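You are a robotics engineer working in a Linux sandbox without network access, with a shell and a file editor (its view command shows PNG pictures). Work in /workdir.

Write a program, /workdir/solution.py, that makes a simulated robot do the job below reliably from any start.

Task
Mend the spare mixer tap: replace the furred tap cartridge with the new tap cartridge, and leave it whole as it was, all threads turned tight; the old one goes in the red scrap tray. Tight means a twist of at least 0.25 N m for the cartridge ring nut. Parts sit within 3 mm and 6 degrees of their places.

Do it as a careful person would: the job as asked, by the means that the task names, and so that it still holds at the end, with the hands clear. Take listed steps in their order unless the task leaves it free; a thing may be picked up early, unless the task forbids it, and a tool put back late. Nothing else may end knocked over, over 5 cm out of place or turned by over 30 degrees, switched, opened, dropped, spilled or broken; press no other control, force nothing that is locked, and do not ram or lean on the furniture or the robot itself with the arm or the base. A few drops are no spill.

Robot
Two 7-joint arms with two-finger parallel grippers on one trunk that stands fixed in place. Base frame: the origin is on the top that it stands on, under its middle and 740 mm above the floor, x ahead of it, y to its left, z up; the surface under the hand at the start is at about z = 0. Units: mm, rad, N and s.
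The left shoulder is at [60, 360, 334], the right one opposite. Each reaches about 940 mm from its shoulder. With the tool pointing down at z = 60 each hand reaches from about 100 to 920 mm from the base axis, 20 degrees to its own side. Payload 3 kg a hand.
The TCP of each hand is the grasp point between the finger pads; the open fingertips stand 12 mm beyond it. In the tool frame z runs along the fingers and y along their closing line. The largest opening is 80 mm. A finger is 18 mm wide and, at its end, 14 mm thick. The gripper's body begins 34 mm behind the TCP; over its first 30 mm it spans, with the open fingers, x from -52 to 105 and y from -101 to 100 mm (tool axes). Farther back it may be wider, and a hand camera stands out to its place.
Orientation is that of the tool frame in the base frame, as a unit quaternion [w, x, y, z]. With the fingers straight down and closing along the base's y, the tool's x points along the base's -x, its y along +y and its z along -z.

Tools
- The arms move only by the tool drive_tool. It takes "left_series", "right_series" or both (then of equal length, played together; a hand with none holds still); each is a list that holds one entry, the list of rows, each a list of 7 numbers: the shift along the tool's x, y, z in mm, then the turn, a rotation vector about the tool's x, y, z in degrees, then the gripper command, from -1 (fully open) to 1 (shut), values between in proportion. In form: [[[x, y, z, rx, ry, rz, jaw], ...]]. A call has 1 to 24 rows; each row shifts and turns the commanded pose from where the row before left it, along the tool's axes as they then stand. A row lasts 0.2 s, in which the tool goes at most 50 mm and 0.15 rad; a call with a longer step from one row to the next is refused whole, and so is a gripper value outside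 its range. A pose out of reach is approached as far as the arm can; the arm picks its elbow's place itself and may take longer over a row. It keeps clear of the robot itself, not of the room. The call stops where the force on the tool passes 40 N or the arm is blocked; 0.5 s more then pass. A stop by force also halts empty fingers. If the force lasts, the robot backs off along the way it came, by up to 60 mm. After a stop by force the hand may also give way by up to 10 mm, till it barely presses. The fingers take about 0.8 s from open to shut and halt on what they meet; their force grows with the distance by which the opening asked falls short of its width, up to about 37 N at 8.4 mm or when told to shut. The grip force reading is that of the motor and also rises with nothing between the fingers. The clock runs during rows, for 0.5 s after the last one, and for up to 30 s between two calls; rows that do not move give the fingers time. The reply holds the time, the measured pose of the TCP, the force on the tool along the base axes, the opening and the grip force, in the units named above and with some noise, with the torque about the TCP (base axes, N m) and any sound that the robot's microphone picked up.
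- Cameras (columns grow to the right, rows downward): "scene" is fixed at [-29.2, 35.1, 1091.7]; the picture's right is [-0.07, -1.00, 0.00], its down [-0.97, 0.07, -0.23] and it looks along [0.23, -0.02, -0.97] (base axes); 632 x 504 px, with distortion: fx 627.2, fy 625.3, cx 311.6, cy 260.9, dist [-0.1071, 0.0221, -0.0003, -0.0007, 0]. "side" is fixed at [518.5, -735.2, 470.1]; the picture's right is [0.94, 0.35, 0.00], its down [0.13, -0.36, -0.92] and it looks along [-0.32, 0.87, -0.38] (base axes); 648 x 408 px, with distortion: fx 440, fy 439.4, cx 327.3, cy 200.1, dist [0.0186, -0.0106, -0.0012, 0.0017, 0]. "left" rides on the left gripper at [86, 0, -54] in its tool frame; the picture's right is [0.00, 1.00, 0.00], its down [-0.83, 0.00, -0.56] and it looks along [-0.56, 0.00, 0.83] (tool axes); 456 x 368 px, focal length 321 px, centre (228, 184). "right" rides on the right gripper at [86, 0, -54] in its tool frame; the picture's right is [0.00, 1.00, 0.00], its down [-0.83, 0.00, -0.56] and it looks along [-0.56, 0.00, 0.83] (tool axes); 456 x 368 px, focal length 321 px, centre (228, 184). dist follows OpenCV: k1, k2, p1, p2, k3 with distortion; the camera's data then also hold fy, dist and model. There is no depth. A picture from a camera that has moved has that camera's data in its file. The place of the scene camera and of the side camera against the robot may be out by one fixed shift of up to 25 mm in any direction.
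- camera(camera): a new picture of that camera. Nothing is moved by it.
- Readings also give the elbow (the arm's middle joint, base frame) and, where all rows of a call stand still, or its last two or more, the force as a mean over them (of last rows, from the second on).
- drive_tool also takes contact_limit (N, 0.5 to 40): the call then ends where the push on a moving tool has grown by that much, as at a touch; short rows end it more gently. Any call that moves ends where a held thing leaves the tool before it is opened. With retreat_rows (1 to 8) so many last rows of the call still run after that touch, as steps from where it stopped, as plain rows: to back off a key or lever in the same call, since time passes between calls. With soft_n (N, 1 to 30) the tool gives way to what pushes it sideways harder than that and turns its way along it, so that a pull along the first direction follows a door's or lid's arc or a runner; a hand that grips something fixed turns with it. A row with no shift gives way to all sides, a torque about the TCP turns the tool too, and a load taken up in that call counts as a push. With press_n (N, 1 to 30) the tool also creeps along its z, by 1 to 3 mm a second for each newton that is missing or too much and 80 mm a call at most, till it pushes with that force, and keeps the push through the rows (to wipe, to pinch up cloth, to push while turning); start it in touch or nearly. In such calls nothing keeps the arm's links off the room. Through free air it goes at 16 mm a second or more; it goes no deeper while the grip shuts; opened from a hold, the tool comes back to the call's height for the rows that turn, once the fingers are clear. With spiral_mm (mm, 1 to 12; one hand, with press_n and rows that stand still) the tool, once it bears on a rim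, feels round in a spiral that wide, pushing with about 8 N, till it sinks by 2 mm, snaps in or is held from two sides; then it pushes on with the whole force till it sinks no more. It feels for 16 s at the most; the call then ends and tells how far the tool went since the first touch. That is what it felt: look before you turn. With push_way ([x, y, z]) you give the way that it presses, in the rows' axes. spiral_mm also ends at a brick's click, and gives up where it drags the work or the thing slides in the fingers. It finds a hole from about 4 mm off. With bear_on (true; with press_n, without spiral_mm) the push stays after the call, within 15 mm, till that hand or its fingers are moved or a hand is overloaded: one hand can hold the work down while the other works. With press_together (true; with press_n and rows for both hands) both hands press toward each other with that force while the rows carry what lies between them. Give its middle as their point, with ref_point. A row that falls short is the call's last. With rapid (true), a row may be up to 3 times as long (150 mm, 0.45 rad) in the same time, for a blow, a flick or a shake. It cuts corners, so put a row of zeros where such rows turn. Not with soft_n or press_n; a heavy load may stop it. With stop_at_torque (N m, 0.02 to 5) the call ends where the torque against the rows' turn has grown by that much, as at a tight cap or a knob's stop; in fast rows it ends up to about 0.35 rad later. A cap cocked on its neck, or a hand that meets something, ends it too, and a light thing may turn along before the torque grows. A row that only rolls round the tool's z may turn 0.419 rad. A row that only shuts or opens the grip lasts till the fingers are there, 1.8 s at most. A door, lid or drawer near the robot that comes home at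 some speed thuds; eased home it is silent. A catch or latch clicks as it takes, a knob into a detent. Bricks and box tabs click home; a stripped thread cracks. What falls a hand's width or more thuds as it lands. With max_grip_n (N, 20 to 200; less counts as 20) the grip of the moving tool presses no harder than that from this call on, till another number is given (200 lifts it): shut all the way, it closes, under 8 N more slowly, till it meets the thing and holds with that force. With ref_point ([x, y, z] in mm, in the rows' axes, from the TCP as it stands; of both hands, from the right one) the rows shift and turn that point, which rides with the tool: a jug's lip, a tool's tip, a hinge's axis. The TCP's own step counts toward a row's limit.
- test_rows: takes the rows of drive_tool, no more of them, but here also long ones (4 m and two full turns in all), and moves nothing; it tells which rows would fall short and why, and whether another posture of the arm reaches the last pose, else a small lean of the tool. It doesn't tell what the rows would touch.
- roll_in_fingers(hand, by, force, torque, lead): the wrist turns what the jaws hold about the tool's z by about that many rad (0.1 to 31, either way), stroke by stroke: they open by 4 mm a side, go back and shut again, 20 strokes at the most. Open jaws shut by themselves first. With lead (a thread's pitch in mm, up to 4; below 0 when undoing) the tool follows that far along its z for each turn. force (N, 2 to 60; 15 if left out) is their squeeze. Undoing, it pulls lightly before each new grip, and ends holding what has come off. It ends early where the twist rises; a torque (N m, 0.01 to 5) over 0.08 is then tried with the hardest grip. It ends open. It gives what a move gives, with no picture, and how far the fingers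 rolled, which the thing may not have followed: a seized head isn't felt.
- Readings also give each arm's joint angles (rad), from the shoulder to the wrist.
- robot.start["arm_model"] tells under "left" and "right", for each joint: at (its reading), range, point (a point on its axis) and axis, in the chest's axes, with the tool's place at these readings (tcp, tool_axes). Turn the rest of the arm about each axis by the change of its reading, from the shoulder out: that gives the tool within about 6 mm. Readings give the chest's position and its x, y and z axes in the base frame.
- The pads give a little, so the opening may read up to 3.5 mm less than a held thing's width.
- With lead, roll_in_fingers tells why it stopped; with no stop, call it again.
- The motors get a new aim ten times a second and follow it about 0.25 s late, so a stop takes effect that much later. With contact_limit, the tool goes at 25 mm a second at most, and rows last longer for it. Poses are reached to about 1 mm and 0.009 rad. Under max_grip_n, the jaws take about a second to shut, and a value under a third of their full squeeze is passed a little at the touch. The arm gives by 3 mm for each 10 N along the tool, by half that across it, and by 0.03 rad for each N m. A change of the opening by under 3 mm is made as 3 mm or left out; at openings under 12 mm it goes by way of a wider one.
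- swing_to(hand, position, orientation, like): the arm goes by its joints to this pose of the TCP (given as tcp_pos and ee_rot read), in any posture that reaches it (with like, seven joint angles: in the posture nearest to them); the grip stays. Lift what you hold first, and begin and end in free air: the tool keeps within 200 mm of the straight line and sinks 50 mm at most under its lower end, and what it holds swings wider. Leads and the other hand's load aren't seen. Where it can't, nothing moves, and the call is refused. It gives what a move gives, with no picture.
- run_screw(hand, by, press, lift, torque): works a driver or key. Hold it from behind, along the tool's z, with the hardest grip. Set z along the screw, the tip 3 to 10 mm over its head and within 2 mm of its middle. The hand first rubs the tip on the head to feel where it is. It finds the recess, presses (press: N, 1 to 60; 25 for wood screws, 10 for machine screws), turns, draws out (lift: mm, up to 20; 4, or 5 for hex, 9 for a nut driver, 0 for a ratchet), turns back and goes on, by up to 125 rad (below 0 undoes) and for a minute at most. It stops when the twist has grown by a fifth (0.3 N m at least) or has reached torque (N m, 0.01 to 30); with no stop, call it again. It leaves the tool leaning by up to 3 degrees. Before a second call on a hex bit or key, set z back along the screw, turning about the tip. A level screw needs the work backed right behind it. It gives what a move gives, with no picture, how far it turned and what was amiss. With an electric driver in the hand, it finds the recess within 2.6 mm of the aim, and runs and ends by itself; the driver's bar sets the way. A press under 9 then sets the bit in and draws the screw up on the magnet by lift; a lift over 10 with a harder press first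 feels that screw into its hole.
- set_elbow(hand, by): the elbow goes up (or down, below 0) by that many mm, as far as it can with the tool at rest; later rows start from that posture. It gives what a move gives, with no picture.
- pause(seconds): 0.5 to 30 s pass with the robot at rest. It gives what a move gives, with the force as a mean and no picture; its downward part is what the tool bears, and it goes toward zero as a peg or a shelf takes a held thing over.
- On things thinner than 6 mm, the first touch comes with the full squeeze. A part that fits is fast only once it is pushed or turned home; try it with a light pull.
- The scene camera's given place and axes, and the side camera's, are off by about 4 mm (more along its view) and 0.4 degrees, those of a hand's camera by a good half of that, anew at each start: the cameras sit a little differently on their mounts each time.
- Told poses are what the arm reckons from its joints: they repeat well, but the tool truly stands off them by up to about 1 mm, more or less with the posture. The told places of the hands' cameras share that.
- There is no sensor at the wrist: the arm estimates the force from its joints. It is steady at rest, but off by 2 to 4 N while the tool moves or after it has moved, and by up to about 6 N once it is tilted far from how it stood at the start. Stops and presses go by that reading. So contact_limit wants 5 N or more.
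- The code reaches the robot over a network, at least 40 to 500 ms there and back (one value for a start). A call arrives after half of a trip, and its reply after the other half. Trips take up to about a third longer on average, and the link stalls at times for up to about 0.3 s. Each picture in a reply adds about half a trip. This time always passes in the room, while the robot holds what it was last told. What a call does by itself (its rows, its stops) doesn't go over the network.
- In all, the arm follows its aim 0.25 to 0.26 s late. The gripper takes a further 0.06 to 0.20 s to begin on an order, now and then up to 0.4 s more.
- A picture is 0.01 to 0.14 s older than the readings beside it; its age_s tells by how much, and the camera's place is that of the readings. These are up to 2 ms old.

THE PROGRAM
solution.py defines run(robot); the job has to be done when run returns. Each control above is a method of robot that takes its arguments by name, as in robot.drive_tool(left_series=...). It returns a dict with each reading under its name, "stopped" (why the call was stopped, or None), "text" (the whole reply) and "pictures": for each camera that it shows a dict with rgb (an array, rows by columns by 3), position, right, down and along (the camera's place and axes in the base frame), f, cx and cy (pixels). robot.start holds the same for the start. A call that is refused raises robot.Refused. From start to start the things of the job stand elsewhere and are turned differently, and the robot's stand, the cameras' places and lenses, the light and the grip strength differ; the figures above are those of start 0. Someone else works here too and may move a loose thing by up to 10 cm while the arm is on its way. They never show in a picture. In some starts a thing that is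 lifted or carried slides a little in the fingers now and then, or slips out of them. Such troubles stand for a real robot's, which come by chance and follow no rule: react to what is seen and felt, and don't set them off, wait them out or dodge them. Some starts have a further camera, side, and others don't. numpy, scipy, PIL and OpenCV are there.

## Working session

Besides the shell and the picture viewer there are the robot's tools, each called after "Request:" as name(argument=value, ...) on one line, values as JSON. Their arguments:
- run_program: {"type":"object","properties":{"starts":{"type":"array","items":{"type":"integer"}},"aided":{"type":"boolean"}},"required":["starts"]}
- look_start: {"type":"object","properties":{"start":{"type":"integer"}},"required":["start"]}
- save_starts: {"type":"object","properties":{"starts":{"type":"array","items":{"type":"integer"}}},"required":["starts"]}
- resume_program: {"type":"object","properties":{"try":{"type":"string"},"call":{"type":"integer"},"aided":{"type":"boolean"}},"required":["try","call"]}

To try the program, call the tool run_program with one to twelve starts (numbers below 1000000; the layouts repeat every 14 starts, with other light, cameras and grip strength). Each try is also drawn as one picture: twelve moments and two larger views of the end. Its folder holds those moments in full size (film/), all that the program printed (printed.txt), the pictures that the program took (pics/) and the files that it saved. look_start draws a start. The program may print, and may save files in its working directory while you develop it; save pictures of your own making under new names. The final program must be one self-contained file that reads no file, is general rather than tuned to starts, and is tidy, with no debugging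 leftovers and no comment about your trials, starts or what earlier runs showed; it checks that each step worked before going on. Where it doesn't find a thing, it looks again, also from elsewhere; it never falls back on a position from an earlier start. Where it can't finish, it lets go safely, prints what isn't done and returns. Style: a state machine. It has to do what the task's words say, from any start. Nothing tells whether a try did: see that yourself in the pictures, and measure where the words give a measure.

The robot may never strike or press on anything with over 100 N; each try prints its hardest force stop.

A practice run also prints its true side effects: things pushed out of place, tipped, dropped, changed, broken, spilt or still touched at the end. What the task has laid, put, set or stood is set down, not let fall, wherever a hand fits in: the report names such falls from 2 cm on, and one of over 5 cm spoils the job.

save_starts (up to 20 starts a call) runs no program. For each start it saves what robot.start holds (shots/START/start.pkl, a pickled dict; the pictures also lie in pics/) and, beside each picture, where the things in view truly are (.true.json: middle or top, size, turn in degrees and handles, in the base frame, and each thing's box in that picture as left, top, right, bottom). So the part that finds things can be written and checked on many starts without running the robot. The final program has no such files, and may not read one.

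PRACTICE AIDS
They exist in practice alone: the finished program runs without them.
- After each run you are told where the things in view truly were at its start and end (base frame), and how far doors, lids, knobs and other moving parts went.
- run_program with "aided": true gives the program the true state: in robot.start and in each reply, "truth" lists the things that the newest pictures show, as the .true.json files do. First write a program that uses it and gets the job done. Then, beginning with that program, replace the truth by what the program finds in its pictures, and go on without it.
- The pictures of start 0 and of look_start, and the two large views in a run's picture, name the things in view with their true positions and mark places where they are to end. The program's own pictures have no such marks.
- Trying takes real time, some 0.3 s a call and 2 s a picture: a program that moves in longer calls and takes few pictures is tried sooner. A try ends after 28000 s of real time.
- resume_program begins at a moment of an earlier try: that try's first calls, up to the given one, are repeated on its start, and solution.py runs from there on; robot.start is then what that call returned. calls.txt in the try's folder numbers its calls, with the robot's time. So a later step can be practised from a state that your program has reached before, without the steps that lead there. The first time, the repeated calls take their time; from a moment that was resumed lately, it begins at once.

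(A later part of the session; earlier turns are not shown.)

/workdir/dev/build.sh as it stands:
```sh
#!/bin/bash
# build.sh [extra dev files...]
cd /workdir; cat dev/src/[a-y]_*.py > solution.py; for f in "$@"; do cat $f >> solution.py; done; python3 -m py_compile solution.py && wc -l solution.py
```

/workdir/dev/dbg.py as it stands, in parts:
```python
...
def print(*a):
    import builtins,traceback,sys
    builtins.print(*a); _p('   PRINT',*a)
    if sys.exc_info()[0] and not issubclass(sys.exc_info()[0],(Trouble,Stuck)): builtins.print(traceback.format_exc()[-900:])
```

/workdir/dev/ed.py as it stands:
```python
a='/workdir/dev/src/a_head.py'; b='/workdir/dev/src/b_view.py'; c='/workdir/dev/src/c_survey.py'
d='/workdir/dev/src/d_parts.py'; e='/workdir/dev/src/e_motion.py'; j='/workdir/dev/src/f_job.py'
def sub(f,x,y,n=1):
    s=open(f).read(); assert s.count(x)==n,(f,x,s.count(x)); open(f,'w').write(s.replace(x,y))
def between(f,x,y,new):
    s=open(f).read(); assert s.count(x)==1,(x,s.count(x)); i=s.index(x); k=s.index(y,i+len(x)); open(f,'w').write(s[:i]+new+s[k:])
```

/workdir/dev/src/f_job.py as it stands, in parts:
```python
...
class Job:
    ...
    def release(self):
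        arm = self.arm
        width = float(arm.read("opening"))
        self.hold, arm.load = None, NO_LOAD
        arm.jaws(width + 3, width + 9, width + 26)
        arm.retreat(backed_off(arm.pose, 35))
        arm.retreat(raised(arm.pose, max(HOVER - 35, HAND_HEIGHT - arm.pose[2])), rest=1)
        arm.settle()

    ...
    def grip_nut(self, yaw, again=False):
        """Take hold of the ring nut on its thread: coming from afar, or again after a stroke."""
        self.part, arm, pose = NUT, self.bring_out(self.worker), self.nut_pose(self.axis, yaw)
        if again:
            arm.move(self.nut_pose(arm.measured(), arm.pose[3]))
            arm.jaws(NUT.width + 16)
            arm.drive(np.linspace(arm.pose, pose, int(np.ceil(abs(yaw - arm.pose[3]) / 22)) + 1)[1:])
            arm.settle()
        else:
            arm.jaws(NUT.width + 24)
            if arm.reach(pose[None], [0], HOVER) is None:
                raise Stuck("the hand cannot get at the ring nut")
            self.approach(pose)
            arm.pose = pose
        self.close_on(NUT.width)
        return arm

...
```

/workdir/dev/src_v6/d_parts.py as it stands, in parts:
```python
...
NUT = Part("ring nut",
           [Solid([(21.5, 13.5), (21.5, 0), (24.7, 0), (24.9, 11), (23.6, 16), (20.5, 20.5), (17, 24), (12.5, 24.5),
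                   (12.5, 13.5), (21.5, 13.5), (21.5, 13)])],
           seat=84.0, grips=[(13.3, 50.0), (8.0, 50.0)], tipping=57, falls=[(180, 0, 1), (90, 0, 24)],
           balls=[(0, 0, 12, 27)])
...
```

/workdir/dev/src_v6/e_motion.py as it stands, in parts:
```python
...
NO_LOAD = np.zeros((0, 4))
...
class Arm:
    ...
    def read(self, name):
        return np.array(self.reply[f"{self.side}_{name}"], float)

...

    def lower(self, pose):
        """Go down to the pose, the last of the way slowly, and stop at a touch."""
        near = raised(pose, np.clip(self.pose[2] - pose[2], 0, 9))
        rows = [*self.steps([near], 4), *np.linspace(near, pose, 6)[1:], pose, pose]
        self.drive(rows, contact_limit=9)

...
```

View /workdir/runs/061_start123/film.png

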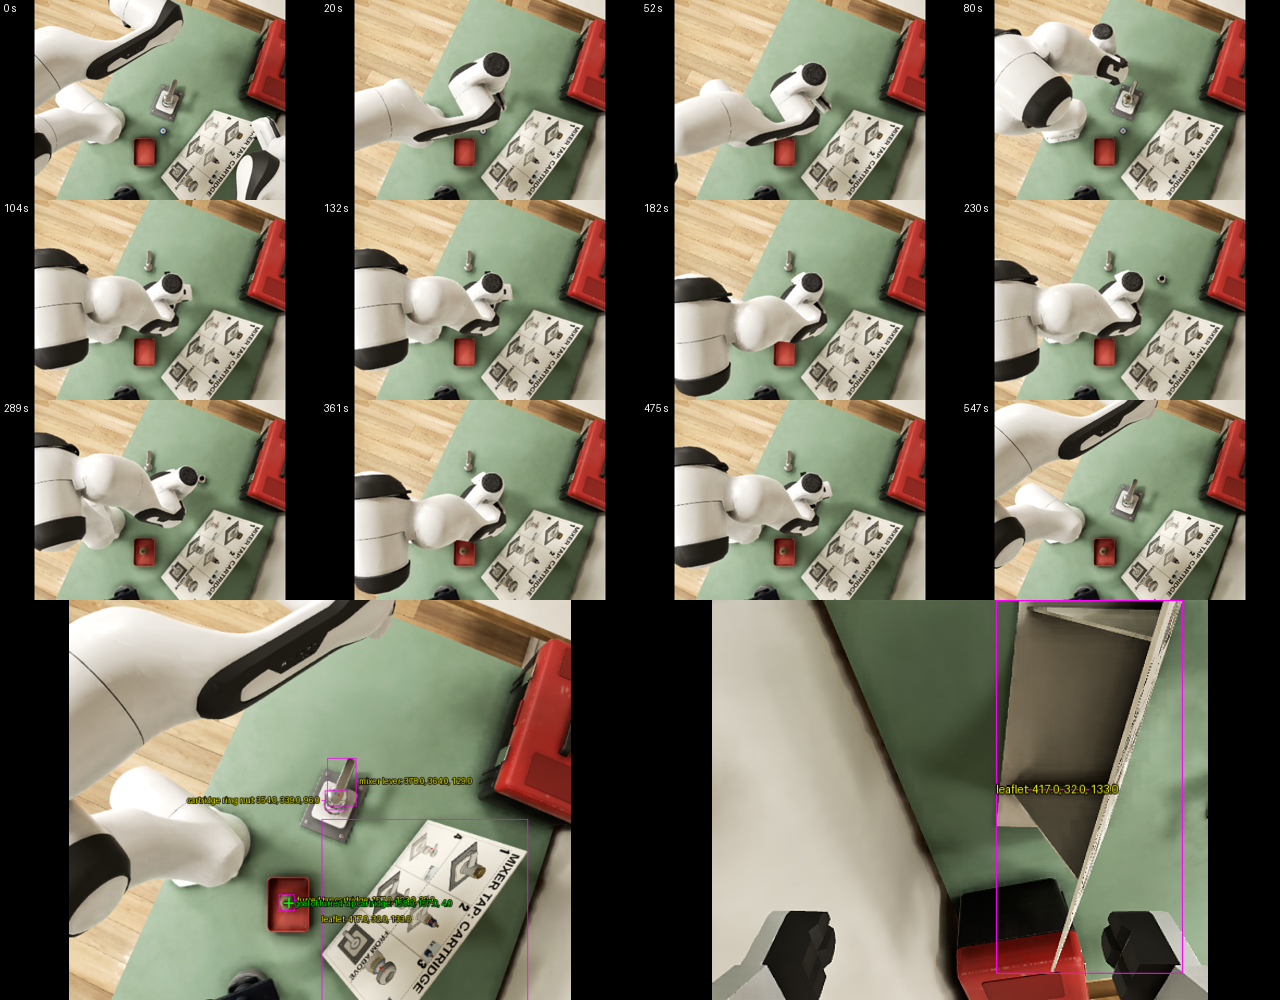

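View /workdir/runs/061_start118/film.png

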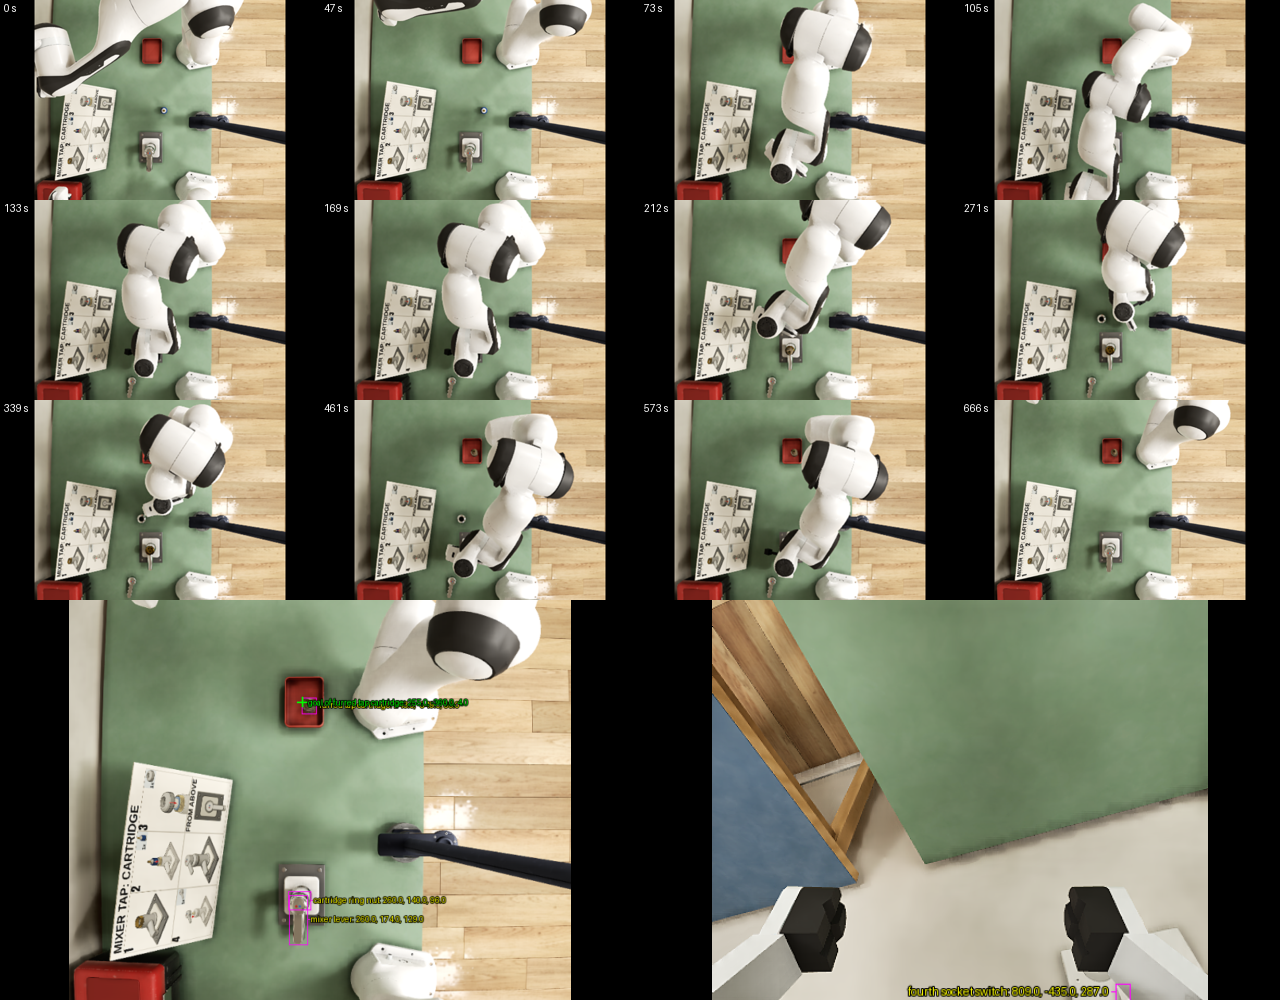

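```bash
cd /workdir; cp solution.py dev/final_061.py; cat > solution.py <<'E'
import numpy as np,re
def show(tag,r):
    print(tag,r['t'],r['left_tcp_pos'],'F',r['left_wrist_force'],r.get('left_mean force'),'M',r['left_ft_torque'],'o',r['left_opening'],'g',r['left_gripper_force'],r['left_joint angles'],r['stopped'])
def run(robot):
    def jaws(ops,**k):
        return robot.drive_tool(left_series=[[[0,0,0,0,0,0,1-o/40] for o in ops]],**k)
    show('start',robot.start)
    show('open',jaws([66,66]))
E
```

```text
(no output)
```

Request:
resume_program(try="061_start123", call=260)

```text
start 123: the program ran to its end; ended at 428 s after 1 calls; force stops 1, the hardest at 50 N; side effects: none; picture: runs/062_start123/film.png
truly, at the start (base frame, mm): new tap cartridge middle [280.0, 215.0, 34.0], turned -126.0 degrees; cartridge ring nut middle [354.0, 339.0, 96.0], turned 135.0 degrees; mixer lever middle [377.0, 363.0, 129.0], turned 135.0 degrees; scrap dish top [158.0, 157.0, 4.0], turned -112.0 degrees; leaflet middle [417.0, 32.0, 133.0], turned -151.0 degrees
truly, at the end (base frame, mm): new tap cartridge middle [354.0, 340.0, 95.0], turned -80.0 degrees; cartridge ring nut middle [354.0, 339.0, 97.0], turned 6.0 degrees; mixer lever middle [348.0, 571.0, 16.0], turned 154.0 degrees; furred tap cartridge middle [157.0, 163.0, 38.0], turned 76.0 degrees; scrap dish top [158.0, 157.0, 4.0], turned -112.0 degrees; red scrap tray middle [158.0, 157.0, 13.0], turned -112.0 degrees; leaflet middle [417.0, 32.0, 133.0], turned -151.0 degrees; third socket switch middle [356.0, -434.0, 287.0], turned to -7.0 degrees (shut -7.0, open 7.0); fourth socket switch middle [335.0, -455.0, 287.0], turned to 7.0 degrees (shut -7.0, open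 7.0)
truly, parts that move: third socket switch turns from -7 (shut) to 7 (open) degrees: -7 at the start, -7 to -7 on the way, -7 at the end; fourth socket switch turns from -7 (shut) to 7 (open) degrees: 7 at the start, 7 to 7 on the way, 7 at the end; hobby tool box lid turns from 0 (shut) to 105 (open) degrees: -0 at the start, -0 to -0 on the way, -0 at the end
start 425.9 [353.4, 339.6, 97.7] F [-3.3, -3.9, -0.3] None M [-0.05, -0.48, 0.12] o 49.2 g 34.9 [-0.499, -0.173, 0.712, 3.032, 0.454, 0.271, -2.136] None
open 427.4 [353.1, 339.8, 97.6] F [0.6, -1.0, -1.1] [-3.17, -0.43, 0.71] M [0.15, -0.07, 0.08] o 53.3 g 0.1 [-0.496, -0.173, 0.709, 3.033, 0.461, 0.267, -2.145] stopped in row 1 (left hand): the force on the tool passed its limit at 50 N (the readings are from after the stop); the commanded pose is now the measured one
```

```bash
cd /workdir; cat > dev/rel.py <<'E'
import numpy as np,re
def show(tag,r):
    print(tag,r['t'],r['left_tcp_pos'],'F',r['left_wrist_force'],r.get('left_mean force'),'M',r['left_ft_torque'],'o',r['left_opening'],'g',r['left_gripper_force'],r['left_joint angles'],(r['stopped'] or '')[:80])
def run(robot):
    def jaws(ops,**k):
        return robot.drive_tool(left_series=[[[0,0,0,0,0,0,1-o/40] for o in ops]],**k)
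    for ops in PLAN: show(str(ops),jaws(ops))
E
(cat dev/rel.py; echo "PLAN=[[0,0,0,0],[0,0,0],[66,66]]") > solution.py
```

```text
(no output)
```

Request:
resume_program(try="061_start123", call=260)

```text
start 123: the program ran to its end; ended at 430 s after 3 calls; force stops 1, the hardest at 50 N; side effects: none; picture: runs/063_start123/film.png
truly, at the start (base frame, mm): new tap cartridge middle [280.0, 215.0, 34.0], turned -126.0 degrees; cartridge ring nut middle [354.0, 339.0, 96.0], turned 135.0 degrees; mixer lever middle [377.0, 363.0, 129.0], turned 135.0 degrees; scrap dish top [158.0, 157.0, 4.0], turned -112.0 degrees; leaflet middle [417.0, 32.0, 133.0], turned -151.0 degrees
truly, at the end (base frame, mm): new tap cartridge middle [354.0, 340.0, 95.0], turned -80.0 degrees; cartridge ring nut middle [354.0, 339.0, 97.0], turned 6.0 degrees; mixer lever middle [348.0, 571.0, 16.0], turned 154.0 degrees; furred tap cartridge middle [157.0, 163.0, 38.0], turned 76.0 degrees; scrap dish top [158.0, 157.0, 4.0], turned -112.0 degrees; red scrap tray middle [158.0, 157.0, 13.0], turned -112.0 degrees; leaflet middle [417.0, 32.0, 133.0], turned -151.0 degrees; third socket switch middle [356.0, -434.0, 287.0], turned to -7.0 degrees (shut -7.0, open 7.0); fourth socket switch middle [335.0, -455.0, 287.0], turned to 7.0 degrees (shut -7.0, open 7.0)
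truly, parts that move: third socket switch turns from -7 (shut) to 7 (open) degrees: -7 at the start, -7 to -7 on the way, -7 at the end; fourth socket switch turns from -7 (shut) to 7 (open) degrees: 7 at the start, 7 to 7 on the way, 7 at the end
[0, 0, 0, 0] 427.4 [353.4, 339.6, 97.7] F [-3.8, -4.6, 0.3] [-3.99, -4.48, 0.23] M [-0.09, -0.39, 0.17] o 49.2 g 34.3 [-0.499, -0.173, 0.71, 3.032, 0.456, 0.271, -2.138] 
[0, 0, 0] 428.8 [353.4, 339.6, 97.7] F [-4.8, -5.3, 0.6] [-4.1, -4.49, 0.28] M [-0.01, -0.39, 0.08] o 49.2 g 34.7 [-0.499, -0.173, 0.71, 3.032, 0.456, 0.271, -2.14] 
[66, 66] 430.3 [353.0, 339.8, 97.7] F [0.2, 0.1, -0.7] [-3.42, -0.32, 1.2] M [0.04, -0.05, 0.07] o 54.2 g 0.0 [-0.494, -0.173, 0.707, 3.033, 0.464, 0.267, -2.147] stopped in row 1 (left hand): the force on the tool passed its limit at 50 N (th
```

```bash
cd /workdir; (cat dev/rel.py; echo "PLAN=[[43,46,49,52,55,66,66]]") > solution.py
```

```text
(no output)
```

Request:
resume_program(try="061_start123", call=260)

```text
start 123: the program ran to its end; ended at 428 s after 1 calls; force stops 1, the hardest at 46 N; side effects: none; picture: runs/064_start123/film.png
truly, at the start (base frame, mm): new tap cartridge middle [280.0, 215.0, 34.0], turned -126.0 degrees; cartridge ring nut middle [354.0, 339.0, 96.0], turned 135.0 degrees; mixer lever middle [377.0, 363.0, 129.0], turned 135.0 degrees; scrap dish top [158.0, 157.0, 4.0], turned -112.0 degrees; leaflet middle [417.0, 32.0, 133.0], turned -151.0 degrees
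truly, at the end (base frame, mm): new tap cartridge middle [354.0, 340.0, 95.0], turned -80.0 degrees; cartridge ring nut middle [354.0, 339.0, 97.0], turned 6.0 degrees; mixer lever middle [348.0, 571.0, 16.0], turned 154.0 degrees; furred tap cartridge middle [157.0, 163.0, 38.0], turned 76.0 degrees; scrap dish top [158.0, 157.0, 4.0], turned -112.0 degrees; red scrap tray middle [158.0, 157.0, 13.0], turned -112.0 degrees; leaflet middle [417.0, 32.0, 133.0], turned -151.0 degrees; third socket switch middle [356.0, -434.0, 287.0], turned to -7.0 degrees (shut -7.0, open 7.0); fourth socket switch middle [335.0, -455.0, 287.0], turned to 7.0 degrees (shut -7.0, open 7.0)
truly, parts that move: third socket switch turns from -7 (shut) to 7 (open) degrees: -7 at the start, -7 to -7 on the way, -7 at the end; fourth socket switch turns from -7 (shut) to 7 (open) degrees: 7 at the start, 7 to 7 on the way, 7 at the end
[43, 46, 49, 52, 55, 66, 66] 428.0 [352.9, 340.1, 97.3] F [-0.6, 0.3, -0.6] [-2.54, -0.4, 0.27] M [-0.01, -0.19, 0.15] o 55.2 g 0.1 [-0.499, -0.171, 0.71, 3.033, 0.456, 0.267, -2.142] stopped in row 5 (left hand): the force on the tool passed its limit at 46 N (th
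```

```bash
cd /workdir; (cat dev/rel.py; echo "PLAN=[[43]*3,[46.2]*3,[49.4]*3,[52.6]*3,[56]*3,[66,66],[56,53,50,47,0,0,0],[66,66],[56,53,50,47,0,0,0],[66,66]]") > solution.py
```

```text
(no output)
```

Request:
resume_program(try="061_start123", call=260)

```text
start 123: the program ran to its end; ended at 443 s after 10 calls; force stops 0; side effects: none; picture: runs/065_start123/film.png
truly, at the start (base frame, mm): new tap cartridge middle [280.0, 215.0, 34.0], turned -126.0 degrees; cartridge ring nut middle [354.0, 339.0, 96.0], turned 135.0 degrees; mixer lever middle [377.0, 363.0, 129.0], turned 135.0 degrees; scrap dish top [158.0, 157.0, 4.0], turned -112.0 degrees; leaflet middle [417.0, 32.0, 133.0], turned -151.0 degrees
truly, at the end (base frame, mm): new tap cartridge middle [354.0, 340.0, 95.0], turned -80.0 degrees; cartridge ring nut middle [354.0, 339.0, 97.0], turned 6.0 degrees; mixer lever middle [348.0, 571.0, 16.0], turned 154.0 degrees; furred tap cartridge middle [157.0, 163.0, 38.0], turned 76.0 degrees; scrap dish top [158.0, 157.0, 4.0], turned -112.0 degrees; red scrap tray middle [158.0, 157.0, 13.0], turned -112.0 degrees; leaflet middle [417.0, 32.0, 133.0], turned -151.0 degrees; third socket switch middle [356.0, -434.0, 287.0], turned to -7.0 degrees (shut -7.0, open 7.0); fourth socket switch middle [335.0, -455.0, 287.0], turned to 7.0 degrees (shut -7.0, open 7.0)
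truly, parts that move: third socket switch turns from -7 (shut) to 7 (open) degrees: -7 at the start, -7 to -7 on the way, -7 at the end; fourth socket switch turns from -7 (shut) to 7 (open) degrees: 7 at the start, 7 to 7 on the way, 7 at the end
[43, 43, 43] 427.7 [353.4, 339.6, 97.7] F [-1.6, -0.3, -0.7] [-2.05, -0.43, -0.52] M [-0.09, -0.31, 0.16] o 49.2 g 34.3 [-0.499, -0.173, 0.712, 3.032, 0.454, 0.271, -2.138] 
[46.2, 46.2, 46.2] 429.1 [353.4, 339.6, 97.7] F [-2.0, 0.0, -0.5] [-1.96, -0.28, -0.6] M [-0.07, -0.39, 0.1] o 49.4 g 22.2 [-0.499, -0.173, 0.71, 3.032, 0.456, 0.271, -2.138] 
[49.4, 49.4, 49.4] 431.0 [353.4, 339.6, 97.6] F [-2.5, 0.5, -0.5] [-2.02, 0.65, -0.49] M [0.03, -0.19, 0.12] o 49.2 g 35.6 [-0.499, -0.173, 0.71, 3.032, 0.456, 0.269, -2.138] 
[52.6, 52.6, 52.6] 432.4 [353.4, 339.6, 97.6] F [-1.9, 0.6, -1.4] [-1.9, 0.66, -1.3] M [-0.06, -0.21, 0.16] o 52.3 g 0.0 [-0.499, -0.173, 0.71, 3.032, 0.456, 0.269, -2.138] 
[56, 56, 56] 433.8 [353.4, 339.6, 97.6] F [-1.9, 0.6, -1.4] [-1.89, 0.6, -1.4] M [-0.07, -0.21, 0.17] o 56.4 g 0.0 [-0.499, -0.171, 0.71, 3.032, 0.456, 0.269, -2.138] 
[66, 66] 435.4 [353.4, 339.6, 97.5] F [-1.9, 0.6, -1.4] [-1.9, 0.61, -1.39] M [-0.07, -0.23, 0.16] o 66.2 g 0.0 [-0.499, -0.171, 0.71, 3.032, 0.454, 0.269, -2.138] 
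[56, 53, 50, 47, 0, 0, 0] 438.0 [353.4, 339.6, 97.5] F [-2.2, 1.4, -1.0] [-1.97, 0.63, -1.27] M [-0.15, -0.23, 0.15] o 49.2 g 34.9 [-0.499, -0.171, 0.71, 3.032, 0.456, 0.269, -2.138] 
[66, 66] 439.4 [353.4, 339.6, 97.5] F [-1.3, 0.5, -0.9] [-1.57, 0.54, -0.87] M [-0.02, -0.13, 0.11] o 66.2 g 0.2 [-0.499, -0.171, 0.71, 3.032, 0.456, 0.269, -2.138] 
[56, 53, 50, 47, 0, 0, 0] 441.9 [353.4, 339.6, 97.5] F [-1.5, 0.4, -0.6] [-1.42, 0.49, -0.74] M [0.02, -0.15, 0.11] o 49.2 g 35.7 [-0.497, -0.171, 0.71, 3.032, 0.457, 0.267, -2.14] 
[66, 66] 443.4 [353.3, 339.6, 97.4] F [-1.1, 1.1, -1.0] [-1.13, 0.9, -0.81] M [-0.07, -0.11, 0.05] o 66.2 g 0.0 [-0.497, -0.171, 0.71, 3.032, 0.456, 0.267, -2.14]
```

```bash
cd /workdir; (cat dev/rel.py; echo "PLAN=[[43]*3,[66,66]]") > solution.py
```

```text
(no output)
```

Request:
resume_program(try="061_start123", call=260)

```text
start 123: the program ran to its end; ended at 429 s after 2 calls; force stops 0; side effects: none; picture: runs/066_start123/film.png
truly, at the start (base frame, mm): new tap cartridge middle [280.0, 215.0, 34.0], turned -126.0 degrees; cartridge ring nut middle [354.0, 339.0, 96.0], turned 135.0 degrees; mixer lever middle [377.0, 363.0, 129.0], turned 135.0 degrees; scrap dish top [158.0, 157.0, 4.0], turned -112.0 degrees; leaflet middle [417.0, 32.0, 133.0], turned -151.0 degrees
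truly, at the end (base frame, mm): new tap cartridge middle [354.0, 340.0, 95.0], turned -80.0 degrees; cartridge ring nut middle [354.0, 339.0, 97.0], turned 6.0 degrees; mixer lever middle [348.0, 571.0, 16.0], turned 154.0 degrees; furred tap cartridge middle [157.0, 163.0, 38.0], turned 76.0 degrees; scrap dish top [158.0, 157.0, 4.0], turned -112.0 degrees; red scrap tray middle [158.0, 157.0, 13.0], turned -112.0 degrees; leaflet middle [417.0, 32.0, 133.0], turned -151.0 degrees; third socket switch middle [356.0, -434.0, 287.0], turned to -7.0 degrees (shut -7.0, open 7.0); fourth socket switch middle [335.0, -455.0, 287.0], turned to 7.0 degrees (shut -7.0, open 7.0)
truly, parts that move: third socket switch turns from -7 (shut) to 7 (open) degrees: -7 at the start, -7 to -7 on the way, -7 at the end; fourth socket switch turns from -7 (shut) to 7 (open) degrees: 7 at the start, 7 to 7 on the way, 7 at the end
[43, 43, 43] 427.7 [353.4, 339.6, 97.7] F [-1.6, -0.3, -0.7] [-2.05, -0.43, -0.52] M [-0.09, -0.31, 0.16] o 49.2 g 34.3 [-0.499, -0.173, 0.712, 3.032, 0.454, 0.271, -2.138] 
[66, 66] 429.2 [353.4, 339.6, 97.7] F [-0.6, -0.3, -0.6] [-1.39, -0.29, -0.19] M [0.11, -0.06, 0.11] o 66.2 g 0.0 [-0.499, -0.173, 0.712, 3.032, 0.454, 0.271, -2.138]
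```

Request:
resume_program(try="058_start109", call=355)

```text
start 109: the program ran to its end; ended at 647 s after 2 calls; force stops 3, the hardest at 60 N; side effects: mixer nut is still touched; picture: runs/067_start109/film.png
truly, at the start (base frame, mm): new tap cartridge middle [280.0, 215.0, 34.0], turned -126.0 degrees; cartridge ring nut middle [354.0, 339.0, 96.0], turned 135.0 degrees; mixer lever middle [377.0, 363.0, 129.0], turned 135.0 degrees; scrap dish top [158.0, 157.0, 4.0], turned -112.0 degrees; leaflet middle [417.0, 32.0, 133.0], turned -151.0 degrees; hobby tool box lid middle [901.0, 287.0, 167.0], turned to -0.0 degrees (shut 0.0, open 105.0)
truly, at the end (base frame, mm): new tap cartridge middle [354.0, 339.0, 95.0], turned -140.0 degrees; cartridge ring nut middle [354.0, 339.0, 97.0], turned -97.0 degrees; mixer lever middle [348.0, 573.0, 16.0], turned 153.0 degrees; furred tap cartridge middle [159.0, 165.0, 38.0], turned 114.0 degrees; scrap dish top [158.0, 157.0, 4.0], turned -112.0 degrees; red scrap tray middle [158.0, 157.0, 13.0], turned -112.0 degrees; leaflet middle [417.0, 32.0, 133.0], turned -151.0 degrees; third socket switch middle [356.0, -434.0, 287.0], turned to -7.0 degrees (shut -7.0, open 7.0); fourth socket switch middle [335.0, -455.0, 287.0], turned to 7.0 degrees (shut -7.0, open 7.0)
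truly, parts that move: hobby tool box lid turns from 0 (shut) to 105 (open) degrees: -0 at the start, -0 to -0 on the way, -0 at the end; third socket switch turns from -7 (shut) to 7 (open) degrees: -7 at the start, -7 to -7 on the way, -7 at the end; fourth socket switch turns from -7 (shut) to 7 (open) degrees: 7 at the start, 7 to 7 on the way, 7 at the end
[43, 43, 43] 645.8 [354.3, 340.9, 98.1] F [-2.5, 1.5, 0.6] [-0.47, 0.97, -0.44] M [-0.02, -0.27, -0.16] o 48.5 g 42.1 [1.038, -0.281, -1.232, 2.991, -0.846, 0.356, -1.281] 
[66, 66] 646.9 [353.3, 341.5, 97.8] F [-0.2, 1.3, -2.0] [-3.67, 2.04, 3.18] M [0.0, -0.09, -0.16] o 53.0 g 0.0 [1.031, -0.283, -1.229, 2.995, -0.852, 0.358, -1.279] stopped in row 1 (left hand): the force on the tool passed its limit at 60 N (th
```

Request:
resume_program(try="055_start81", call=267)

```text
start 81: the program ran to its end; ended at 394 s after 2 calls; force stops 1, the hardest at 44 N; side effects: none; picture: runs/068_start81/film.png
truly, at the start (base frame, mm): new tap cartridge middle [280.0, 215.0, 34.0], turned -126.0 degrees; cartridge ring nut middle [354.0, 339.0, 96.0], turned 135.0 degrees; mixer lever middle [377.0, 363.0, 129.0], turned 135.0 degrees; scrap dish top [158.0, 157.0, 4.0], turned -112.0 degrees; leaflet middle [417.0, 32.0, 133.0], turned -151.0 degrees
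truly, at the end (base frame, mm): new tap cartridge middle [354.0, 340.0, 95.0], turned -83.0 degrees; cartridge ring nut middle [354.0, 339.0, 99.0], turned 129.0 degrees; mixer lever middle [589.0, 392.0, 16.0], turned 122.0 degrees; furred tap cartridge middle [164.0, 159.0, 38.0], turned 88.0 degrees; scrap dish top [158.0, 157.0, 4.0], turned -112.0 degrees; red scrap tray middle [158.0, 157.0, 13.0], turned -112.0 degrees; leaflet middle [417.0, 32.0, 133.0], turned -151.0 degrees; third socket switch middle [356.0, -434.0, 287.0], turned to -7.0 degrees (shut -7.0, open 7.0); fourth socket switch middle [335.0, -455.0, 287.0], turned to 7.0 degrees (shut -7.0, open 7.0)
truly, parts that move: third socket switch turns from -7 (shut) to 7 (open) degrees: -7 at the start, -7 to -7 on the way, -7 at the end; fourth socket switch turns from -7 (shut) to 7 (open) degrees: 7 at the start, 7 to 7 on the way, 7 at the end; hobby tool box lid turns from 0 (shut) to 105 (open) degrees: -0 at the start, -0 to -0 on the way, -0 at the end
[43, 43, 43] 392.5 [353.5, 339.6, 99.7] F [0.2, -0.1, -0.9] [0.26, -0.15, -0.85] M [0.07, 0.04, 0.12] o 48.8 g 38.2 [-0.478, -0.183, 0.693, 3.035, 0.442, 0.271, -2.122] 
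[66, 66] 393.7 [353.5, 339.6, 99.7] F [-0.1, 1.1, -1.0] [-0.52, 0.78, -0.41] M [-0.12, 0.03, 0.2] o 65.8 g 0.0 [-0.478, -0.183, 0.693, 3.035, 0.442, 0.271, -2.122]
```

```bash
cd /workdir; (cat dev/rel.py; echo "PLAN=[[43]*3,[46.2]*3,[51.8]*3,[55]*3,[58.2]*3,[66,66]]") > solution.py
```

```text
(no output)
```

Request:
resume_program(try="058_start109", call=355)

```text
start 109: the program ran to its end; ended at 653 s after 6 calls; force stops 0; side effects: none; picture: runs/069_start109/film.png
truly, at the start (base frame, mm): new tap cartridge middle [280.0, 215.0, 34.0], turned -126.0 degrees; cartridge ring nut middle [354.0, 339.0, 96.0], turned 135.0 degrees; mixer lever middle [377.0, 363.0, 129.0], turned 135.0 degrees; scrap dish top [158.0, 157.0, 4.0], turned -112.0 degrees; leaflet middle [417.0, 32.0, 133.0], turned -151.0 degrees; hobby tool box lid middle [901.0, 287.0, 167.0], turned to -0.0 degrees (shut 0.0, open 105.0)
truly, at the end (base frame, mm): new tap cartridge middle [354.0, 339.0, 95.0], turned -140.0 degrees; cartridge ring nut middle [354.0, 339.0, 97.0], turned -97.0 degrees; mixer lever middle [348.0, 573.0, 16.0], turned 153.0 degrees; furred tap cartridge middle [159.0, 165.0, 38.0], turned 114.0 degrees; scrap dish top [158.0, 157.0, 4.0], turned -112.0 degrees; red scrap tray middle [158.0, 157.0, 13.0], turned -112.0 degrees; leaflet middle [417.0, 32.0, 133.0], turned -151.0 degrees; third socket switch middle [356.0, -434.0, 287.0], turned to -7.0 degrees (shut -7.0, open 7.0); fourth socket switch middle [335.0, -455.0, 287.0], turned to 7.0 degrees (shut -7.0, open 7.0)
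truly, parts that move: hobby tool box lid turns from 0 (shut) to 105 (open) degrees: -0 at the start, -0 to -0 on the way, -0 at the end; third socket switch turns from -7 (shut) to 7 (open) degrees: -7 at the start, -7 to -7 on the way, -7 at the end; fourth socket switch turns from -7 (shut) to 7 (open) degrees: 7 at the start, 7 to 7 on the way, 7 at the end
[43, 43, 43] 645.8 [354.3, 340.9, 98.1] F [-2.5, 1.5, 0.6] [-0.47, 0.97, -0.44] M [-0.02, -0.27, -0.16] o 48.5 g 42.1 [1.038, -0.281, -1.232, 2.991, -0.846, 0.356, -1.281] 
[46.2, 46.2, 46.2] 647.2 [354.3, 340.9, 98.1] F [-0.9, 0.7, -0.8] [-1.44, 1.61, -0.16] M [0.14, -0.12, -0.13] o 48.6 g 22.3 [1.038, -0.281, -1.234, 2.991, -0.845, 0.358, -1.283] 
[51.8, 51.8, 51.8] 648.6 [354.4, 341.0, 98.1] F [-0.6, 1.8, -1.1] [-0.91, 1.82, -0.65] M [-0.02, -0.11, -0.11] o 51.7 g 0.0 [1.04, -0.281, -1.234, 2.991, -0.845, 0.358, -1.283] 
[55, 55, 55] 650.1 [354.4, 341.0, 98.1] F [-0.5, 1.7, -1.0] [-0.55, 1.76, -0.99] M [0.02, -0.11, -0.11] o 54.7 g 0.1 [1.04, -0.281, -1.234, 2.991, -0.845, 0.358, -1.283] 
[58.2, 58.2, 58.2] 651.5 [354.3, 341.0, 98.0] F [-0.6, 1.8, -1.0] [-0.56, 1.77, -1.0] M [0.01, -0.09, -0.09] o 58.7 g 0.1 [1.04, -0.281, -1.234, 2.991, -0.845, 0.358, -1.283] 
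[66, 66] 653.0 [354.3, 341.0, 98.0] F [-0.6, 1.8, -0.9] [-0.57, 1.78, -1.0] M [0.01, -0.1, -0.08] o 65.7 g 0.1 [1.04, -0.279, -1.234, 2.991, -0.845, 0.356, -1.283]
```

```bash
cd /workdir; (cat dev/rel.py; echo "PLAN=[[46.2]*3,[66,66]]") > solution.py
```

```text
(no output)
```

Request:
resume_program(try="058_start109", call=355)

```text
start 109: the program ran to its end; ended at 647 s after 2 calls; force stops 0; side effects: none; picture: runs/070_start109/film.png
truly, at the start (base frame, mm): new tap cartridge middle [280.0, 215.0, 34.0], turned -126.0 degrees; cartridge ring nut middle [354.0, 339.0, 96.0], turned 135.0 degrees; mixer lever middle [377.0, 363.0, 129.0], turned 135.0 degrees; scrap dish top [158.0, 157.0, 4.0], turned -112.0 degrees; leaflet middle [417.0, 32.0, 133.0], turned -151.0 degrees; hobby tool box lid middle [901.0, 287.0, 167.0], turned to -0.0 degrees (shut 0.0, open 105.0)
truly, at the end (base frame, mm): new tap cartridge middle [354.0, 339.0, 95.0], turned -140.0 degrees; cartridge ring nut middle [354.0, 339.0, 97.0], turned -97.0 degrees; mixer lever middle [348.0, 573.0, 16.0], turned 153.0 degrees; furred tap cartridge middle [159.0, 165.0, 38.0], turned 114.0 degrees; scrap dish top [158.0, 157.0, 4.0], turned -112.0 degrees; red scrap tray middle [158.0, 157.0, 13.0], turned -112.0 degrees; leaflet middle [417.0, 32.0, 133.0], turned -151.0 degrees; third socket switch middle [356.0, -434.0, 287.0], turned to -7.0 degrees (shut -7.0, open 7.0); fourth socket switch middle [335.0, -455.0, 287.0], turned to 7.0 degrees (shut -7.0, open 7.0)
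truly, parts that move: hobby tool box lid turns from 0 (shut) to 105 (open) degrees: -0 at the start, -0 to -0 on the way, -0 at the end; third socket switch turns from -7 (shut) to 7 (open) degrees: -7 at the start, -7 to -7 on the way, -7 at the end; fourth socket switch turns from -7 (shut) to 7 (open) degrees: 7 at the start, 7 to 7 on the way, 7 at the end
[46.2, 46.2, 46.2] 645.8 [354.3, 340.9, 98.1] F [0.2, 1.0, -1.3] [0.29, 0.85, -0.76] M [-0.22, 0.07, -0.03] o 48.6 g 22.4 [1.038, -0.281, -1.232, 2.991, -0.846, 0.356, -1.279] 
[66, 66] 647.2 [354.3, 341.0, 98.1] F [0.4, 0.8, -1.4] [0.26, 0.85, -1.14] M [-0.09, 0.08, -0.15] o 65.7 g 0.0 [1.038, -0.279, -1.232, 2.991, -0.846, 0.356, -1.279]
```

Request:
resume_program(try="061_start123", call=260)

```text
start 123: the program ran to its end; ended at 429 s after 2 calls; force stops 0; side effects: none; picture: runs/071_start123/film.png
truly, at the start (base frame, mm): new tap cartridge middle [280.0, 215.0, 34.0], turned -126.0 degrees; cartridge ring nut middle [354.0, 339.0, 96.0], turned 135.0 degrees; mixer lever middle [377.0, 363.0, 129.0], turned 135.0 degrees; scrap dish top [158.0, 157.0, 4.0], turned -112.0 degrees; leaflet middle [417.0, 32.0, 133.0], turned -151.0 degrees
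truly, at the end (base frame, mm): new tap cartridge middle [354.0, 340.0, 95.0], turned -80.0 degrees; cartridge ring nut middle [354.0, 339.0, 97.0], turned 6.0 degrees; mixer lever middle [348.0, 571.0, 16.0], turned 154.0 degrees; furred tap cartridge middle [157.0, 163.0, 38.0], turned 76.0 degrees; scrap dish top [158.0, 157.0, 4.0], turned -112.0 degrees; red scrap tray middle [158.0, 157.0, 13.0], turned -112.0 degrees; leaflet middle [417.0, 32.0, 133.0], turned -151.0 degrees; third socket switch middle [356.0, -434.0, 287.0], turned to -7.0 degrees (shut -7.0, open 7.0); fourth socket switch middle [335.0, -455.0, 287.0], turned to 7.0 degrees (shut -7.0, open 7.0)
truly, parts that move: third socket switch turns from -7 (shut) to 7 (open) degrees: -7 at the start, -7 to -7 on the way, -7 at the end; fourth socket switch turns from -7 (shut) to 7 (open) degrees: 7 at the start, 7 to 7 on the way, 7 at the end
[46.2, 46.2, 46.2] 427.7 [353.4, 339.6, 97.7] F [-2.1, 0.3, -0.4] [-2.02, -0.37, -0.58] M [0.01, -0.33, 0.09] o 49.4 g 21.8 [-0.499, -0.173, 0.71, 3.032, 0.454, 0.271, -2.14] 
[66, 66] 429.1 [353.4, 339.6, 97.7] F [-0.9, -0.3, -0.9] [-1.42, -0.14, -0.62] M [0.07, -0.21, 0.05] o 66.5 g 0.0 [-0.499, -0.173, 0.712, 3.032, 0.454, 0.271, -2.138]
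```

Request:
resume_program(try="055_start81", call=267)

```text
start 81: the program ran to its end; ended at 394 s after 2 calls; force stops 0; side effects: none; picture: runs/072_start81/film.png
truly, at the start (base frame, mm): new tap cartridge middle [280.0, 215.0, 34.0], turned -126.0 degrees; cartridge ring nut middle [354.0, 339.0, 96.0], turned 135.0 degrees; mixer lever middle [377.0, 363.0, 129.0], turned 135.0 degrees; scrap dish top [158.0, 157.0, 4.0], turned -112.0 degrees; leaflet middle [417.0, 32.0, 133.0], turned -151.0 degrees
truly, at the end (base frame, mm): new tap cartridge middle [354.0, 340.0, 95.0], turned -83.0 degrees; cartridge ring nut middle [354.0, 339.0, 99.0], turned 128.0 degrees; mixer lever middle [589.0, 392.0, 16.0], turned 122.0 degrees; furred tap cartridge middle [164.0, 159.0, 38.0], turned 88.0 degrees; scrap dish top [158.0, 157.0, 4.0], turned -112.0 degrees; red scrap tray middle [158.0, 157.0, 13.0], turned -112.0 degrees; leaflet middle [417.0, 32.0, 133.0], turned -151.0 degrees; third socket switch middle [356.0, -434.0, 287.0], turned to -7.0 degrees (shut -7.0, open 7.0); fourth socket switch middle [335.0, -455.0, 287.0], turned to 7.0 degrees (shut -7.0, open 7.0)
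truly, parts that move: third socket switch turns from -7 (shut) to 7 (open) degrees: -7 at the start, -7 to -7 on the way, -7 at the end; fourth socket switch turns from -7 (shut) to 7 (open) degrees: 7 at the start, 7 to 7 on the way, 7 at the end
[46.2, 46.2, 46.2] 392.5 [353.5, 339.6, 99.8] F [0.0, -0.1, -0.8] [0.15, -0.17, -0.74] M [0.06, 0.05, 0.12] o 48.8 g 20.1 [-0.478, -0.183, 0.693, 3.037, 0.442, 0.271, -2.124] 
[66, 66] 393.9 [353.5, 339.6, 99.7] F [-0.4, -0.3, -0.9] [-0.34, -0.25, -0.85] M [0.11, 0.01, 0.16] o 66.0 g 0.0 [-0.478, -0.183, 0.693, 3.037, 0.442, 0.271, -2.124]
```

```bash
cd /workdir/dev; cat > /tmp/x.py <<'E'
from ed import *
sub(e,'''    def lower(self, pose):
''','''    def slacken(self):
        """Ease the squeeze before letting go, since opening from a hard grip can jolt the arm."""
        width = float(self.read("opening"))
        if self.opening == 0 and width > 16:
            self.jaws(width - 3, width - 3)

    def lower(self, pose):
''')
sub(j,'''        self.hold, arm.load = None, NO_LOAD
        arm.jaws(width + 3''','''        self.hold, arm.load = None, NO_LOAD
        arm.slacken()
        arm.jaws(width + 3''')
sub(j,'''            arm.jaws(NUT.width + 16)
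''','''            arm.slacken()
            arm.jaws(NUT.width + 16)
''')
E
PYTHONPATH=. python3 /tmp/x.py; cd ..; dev/build.sh; diff dev/final_061.py solution.py; awk 'length>120' solution.py | wc -l
```

```text
1959 solution.py
945a946,951
>     def slacken(self):
>         """Ease the squeeze before letting go, since opening from a hard grip can jolt the arm."""
>         width = float(self.read("opening"))
>         if self.opening == 0 and width > 16:
>             self.jaws(width - 3, width - 3)
> 
1894a1901
>         arm.slacken()
1915a1923
>             arm.slacken()
0
```

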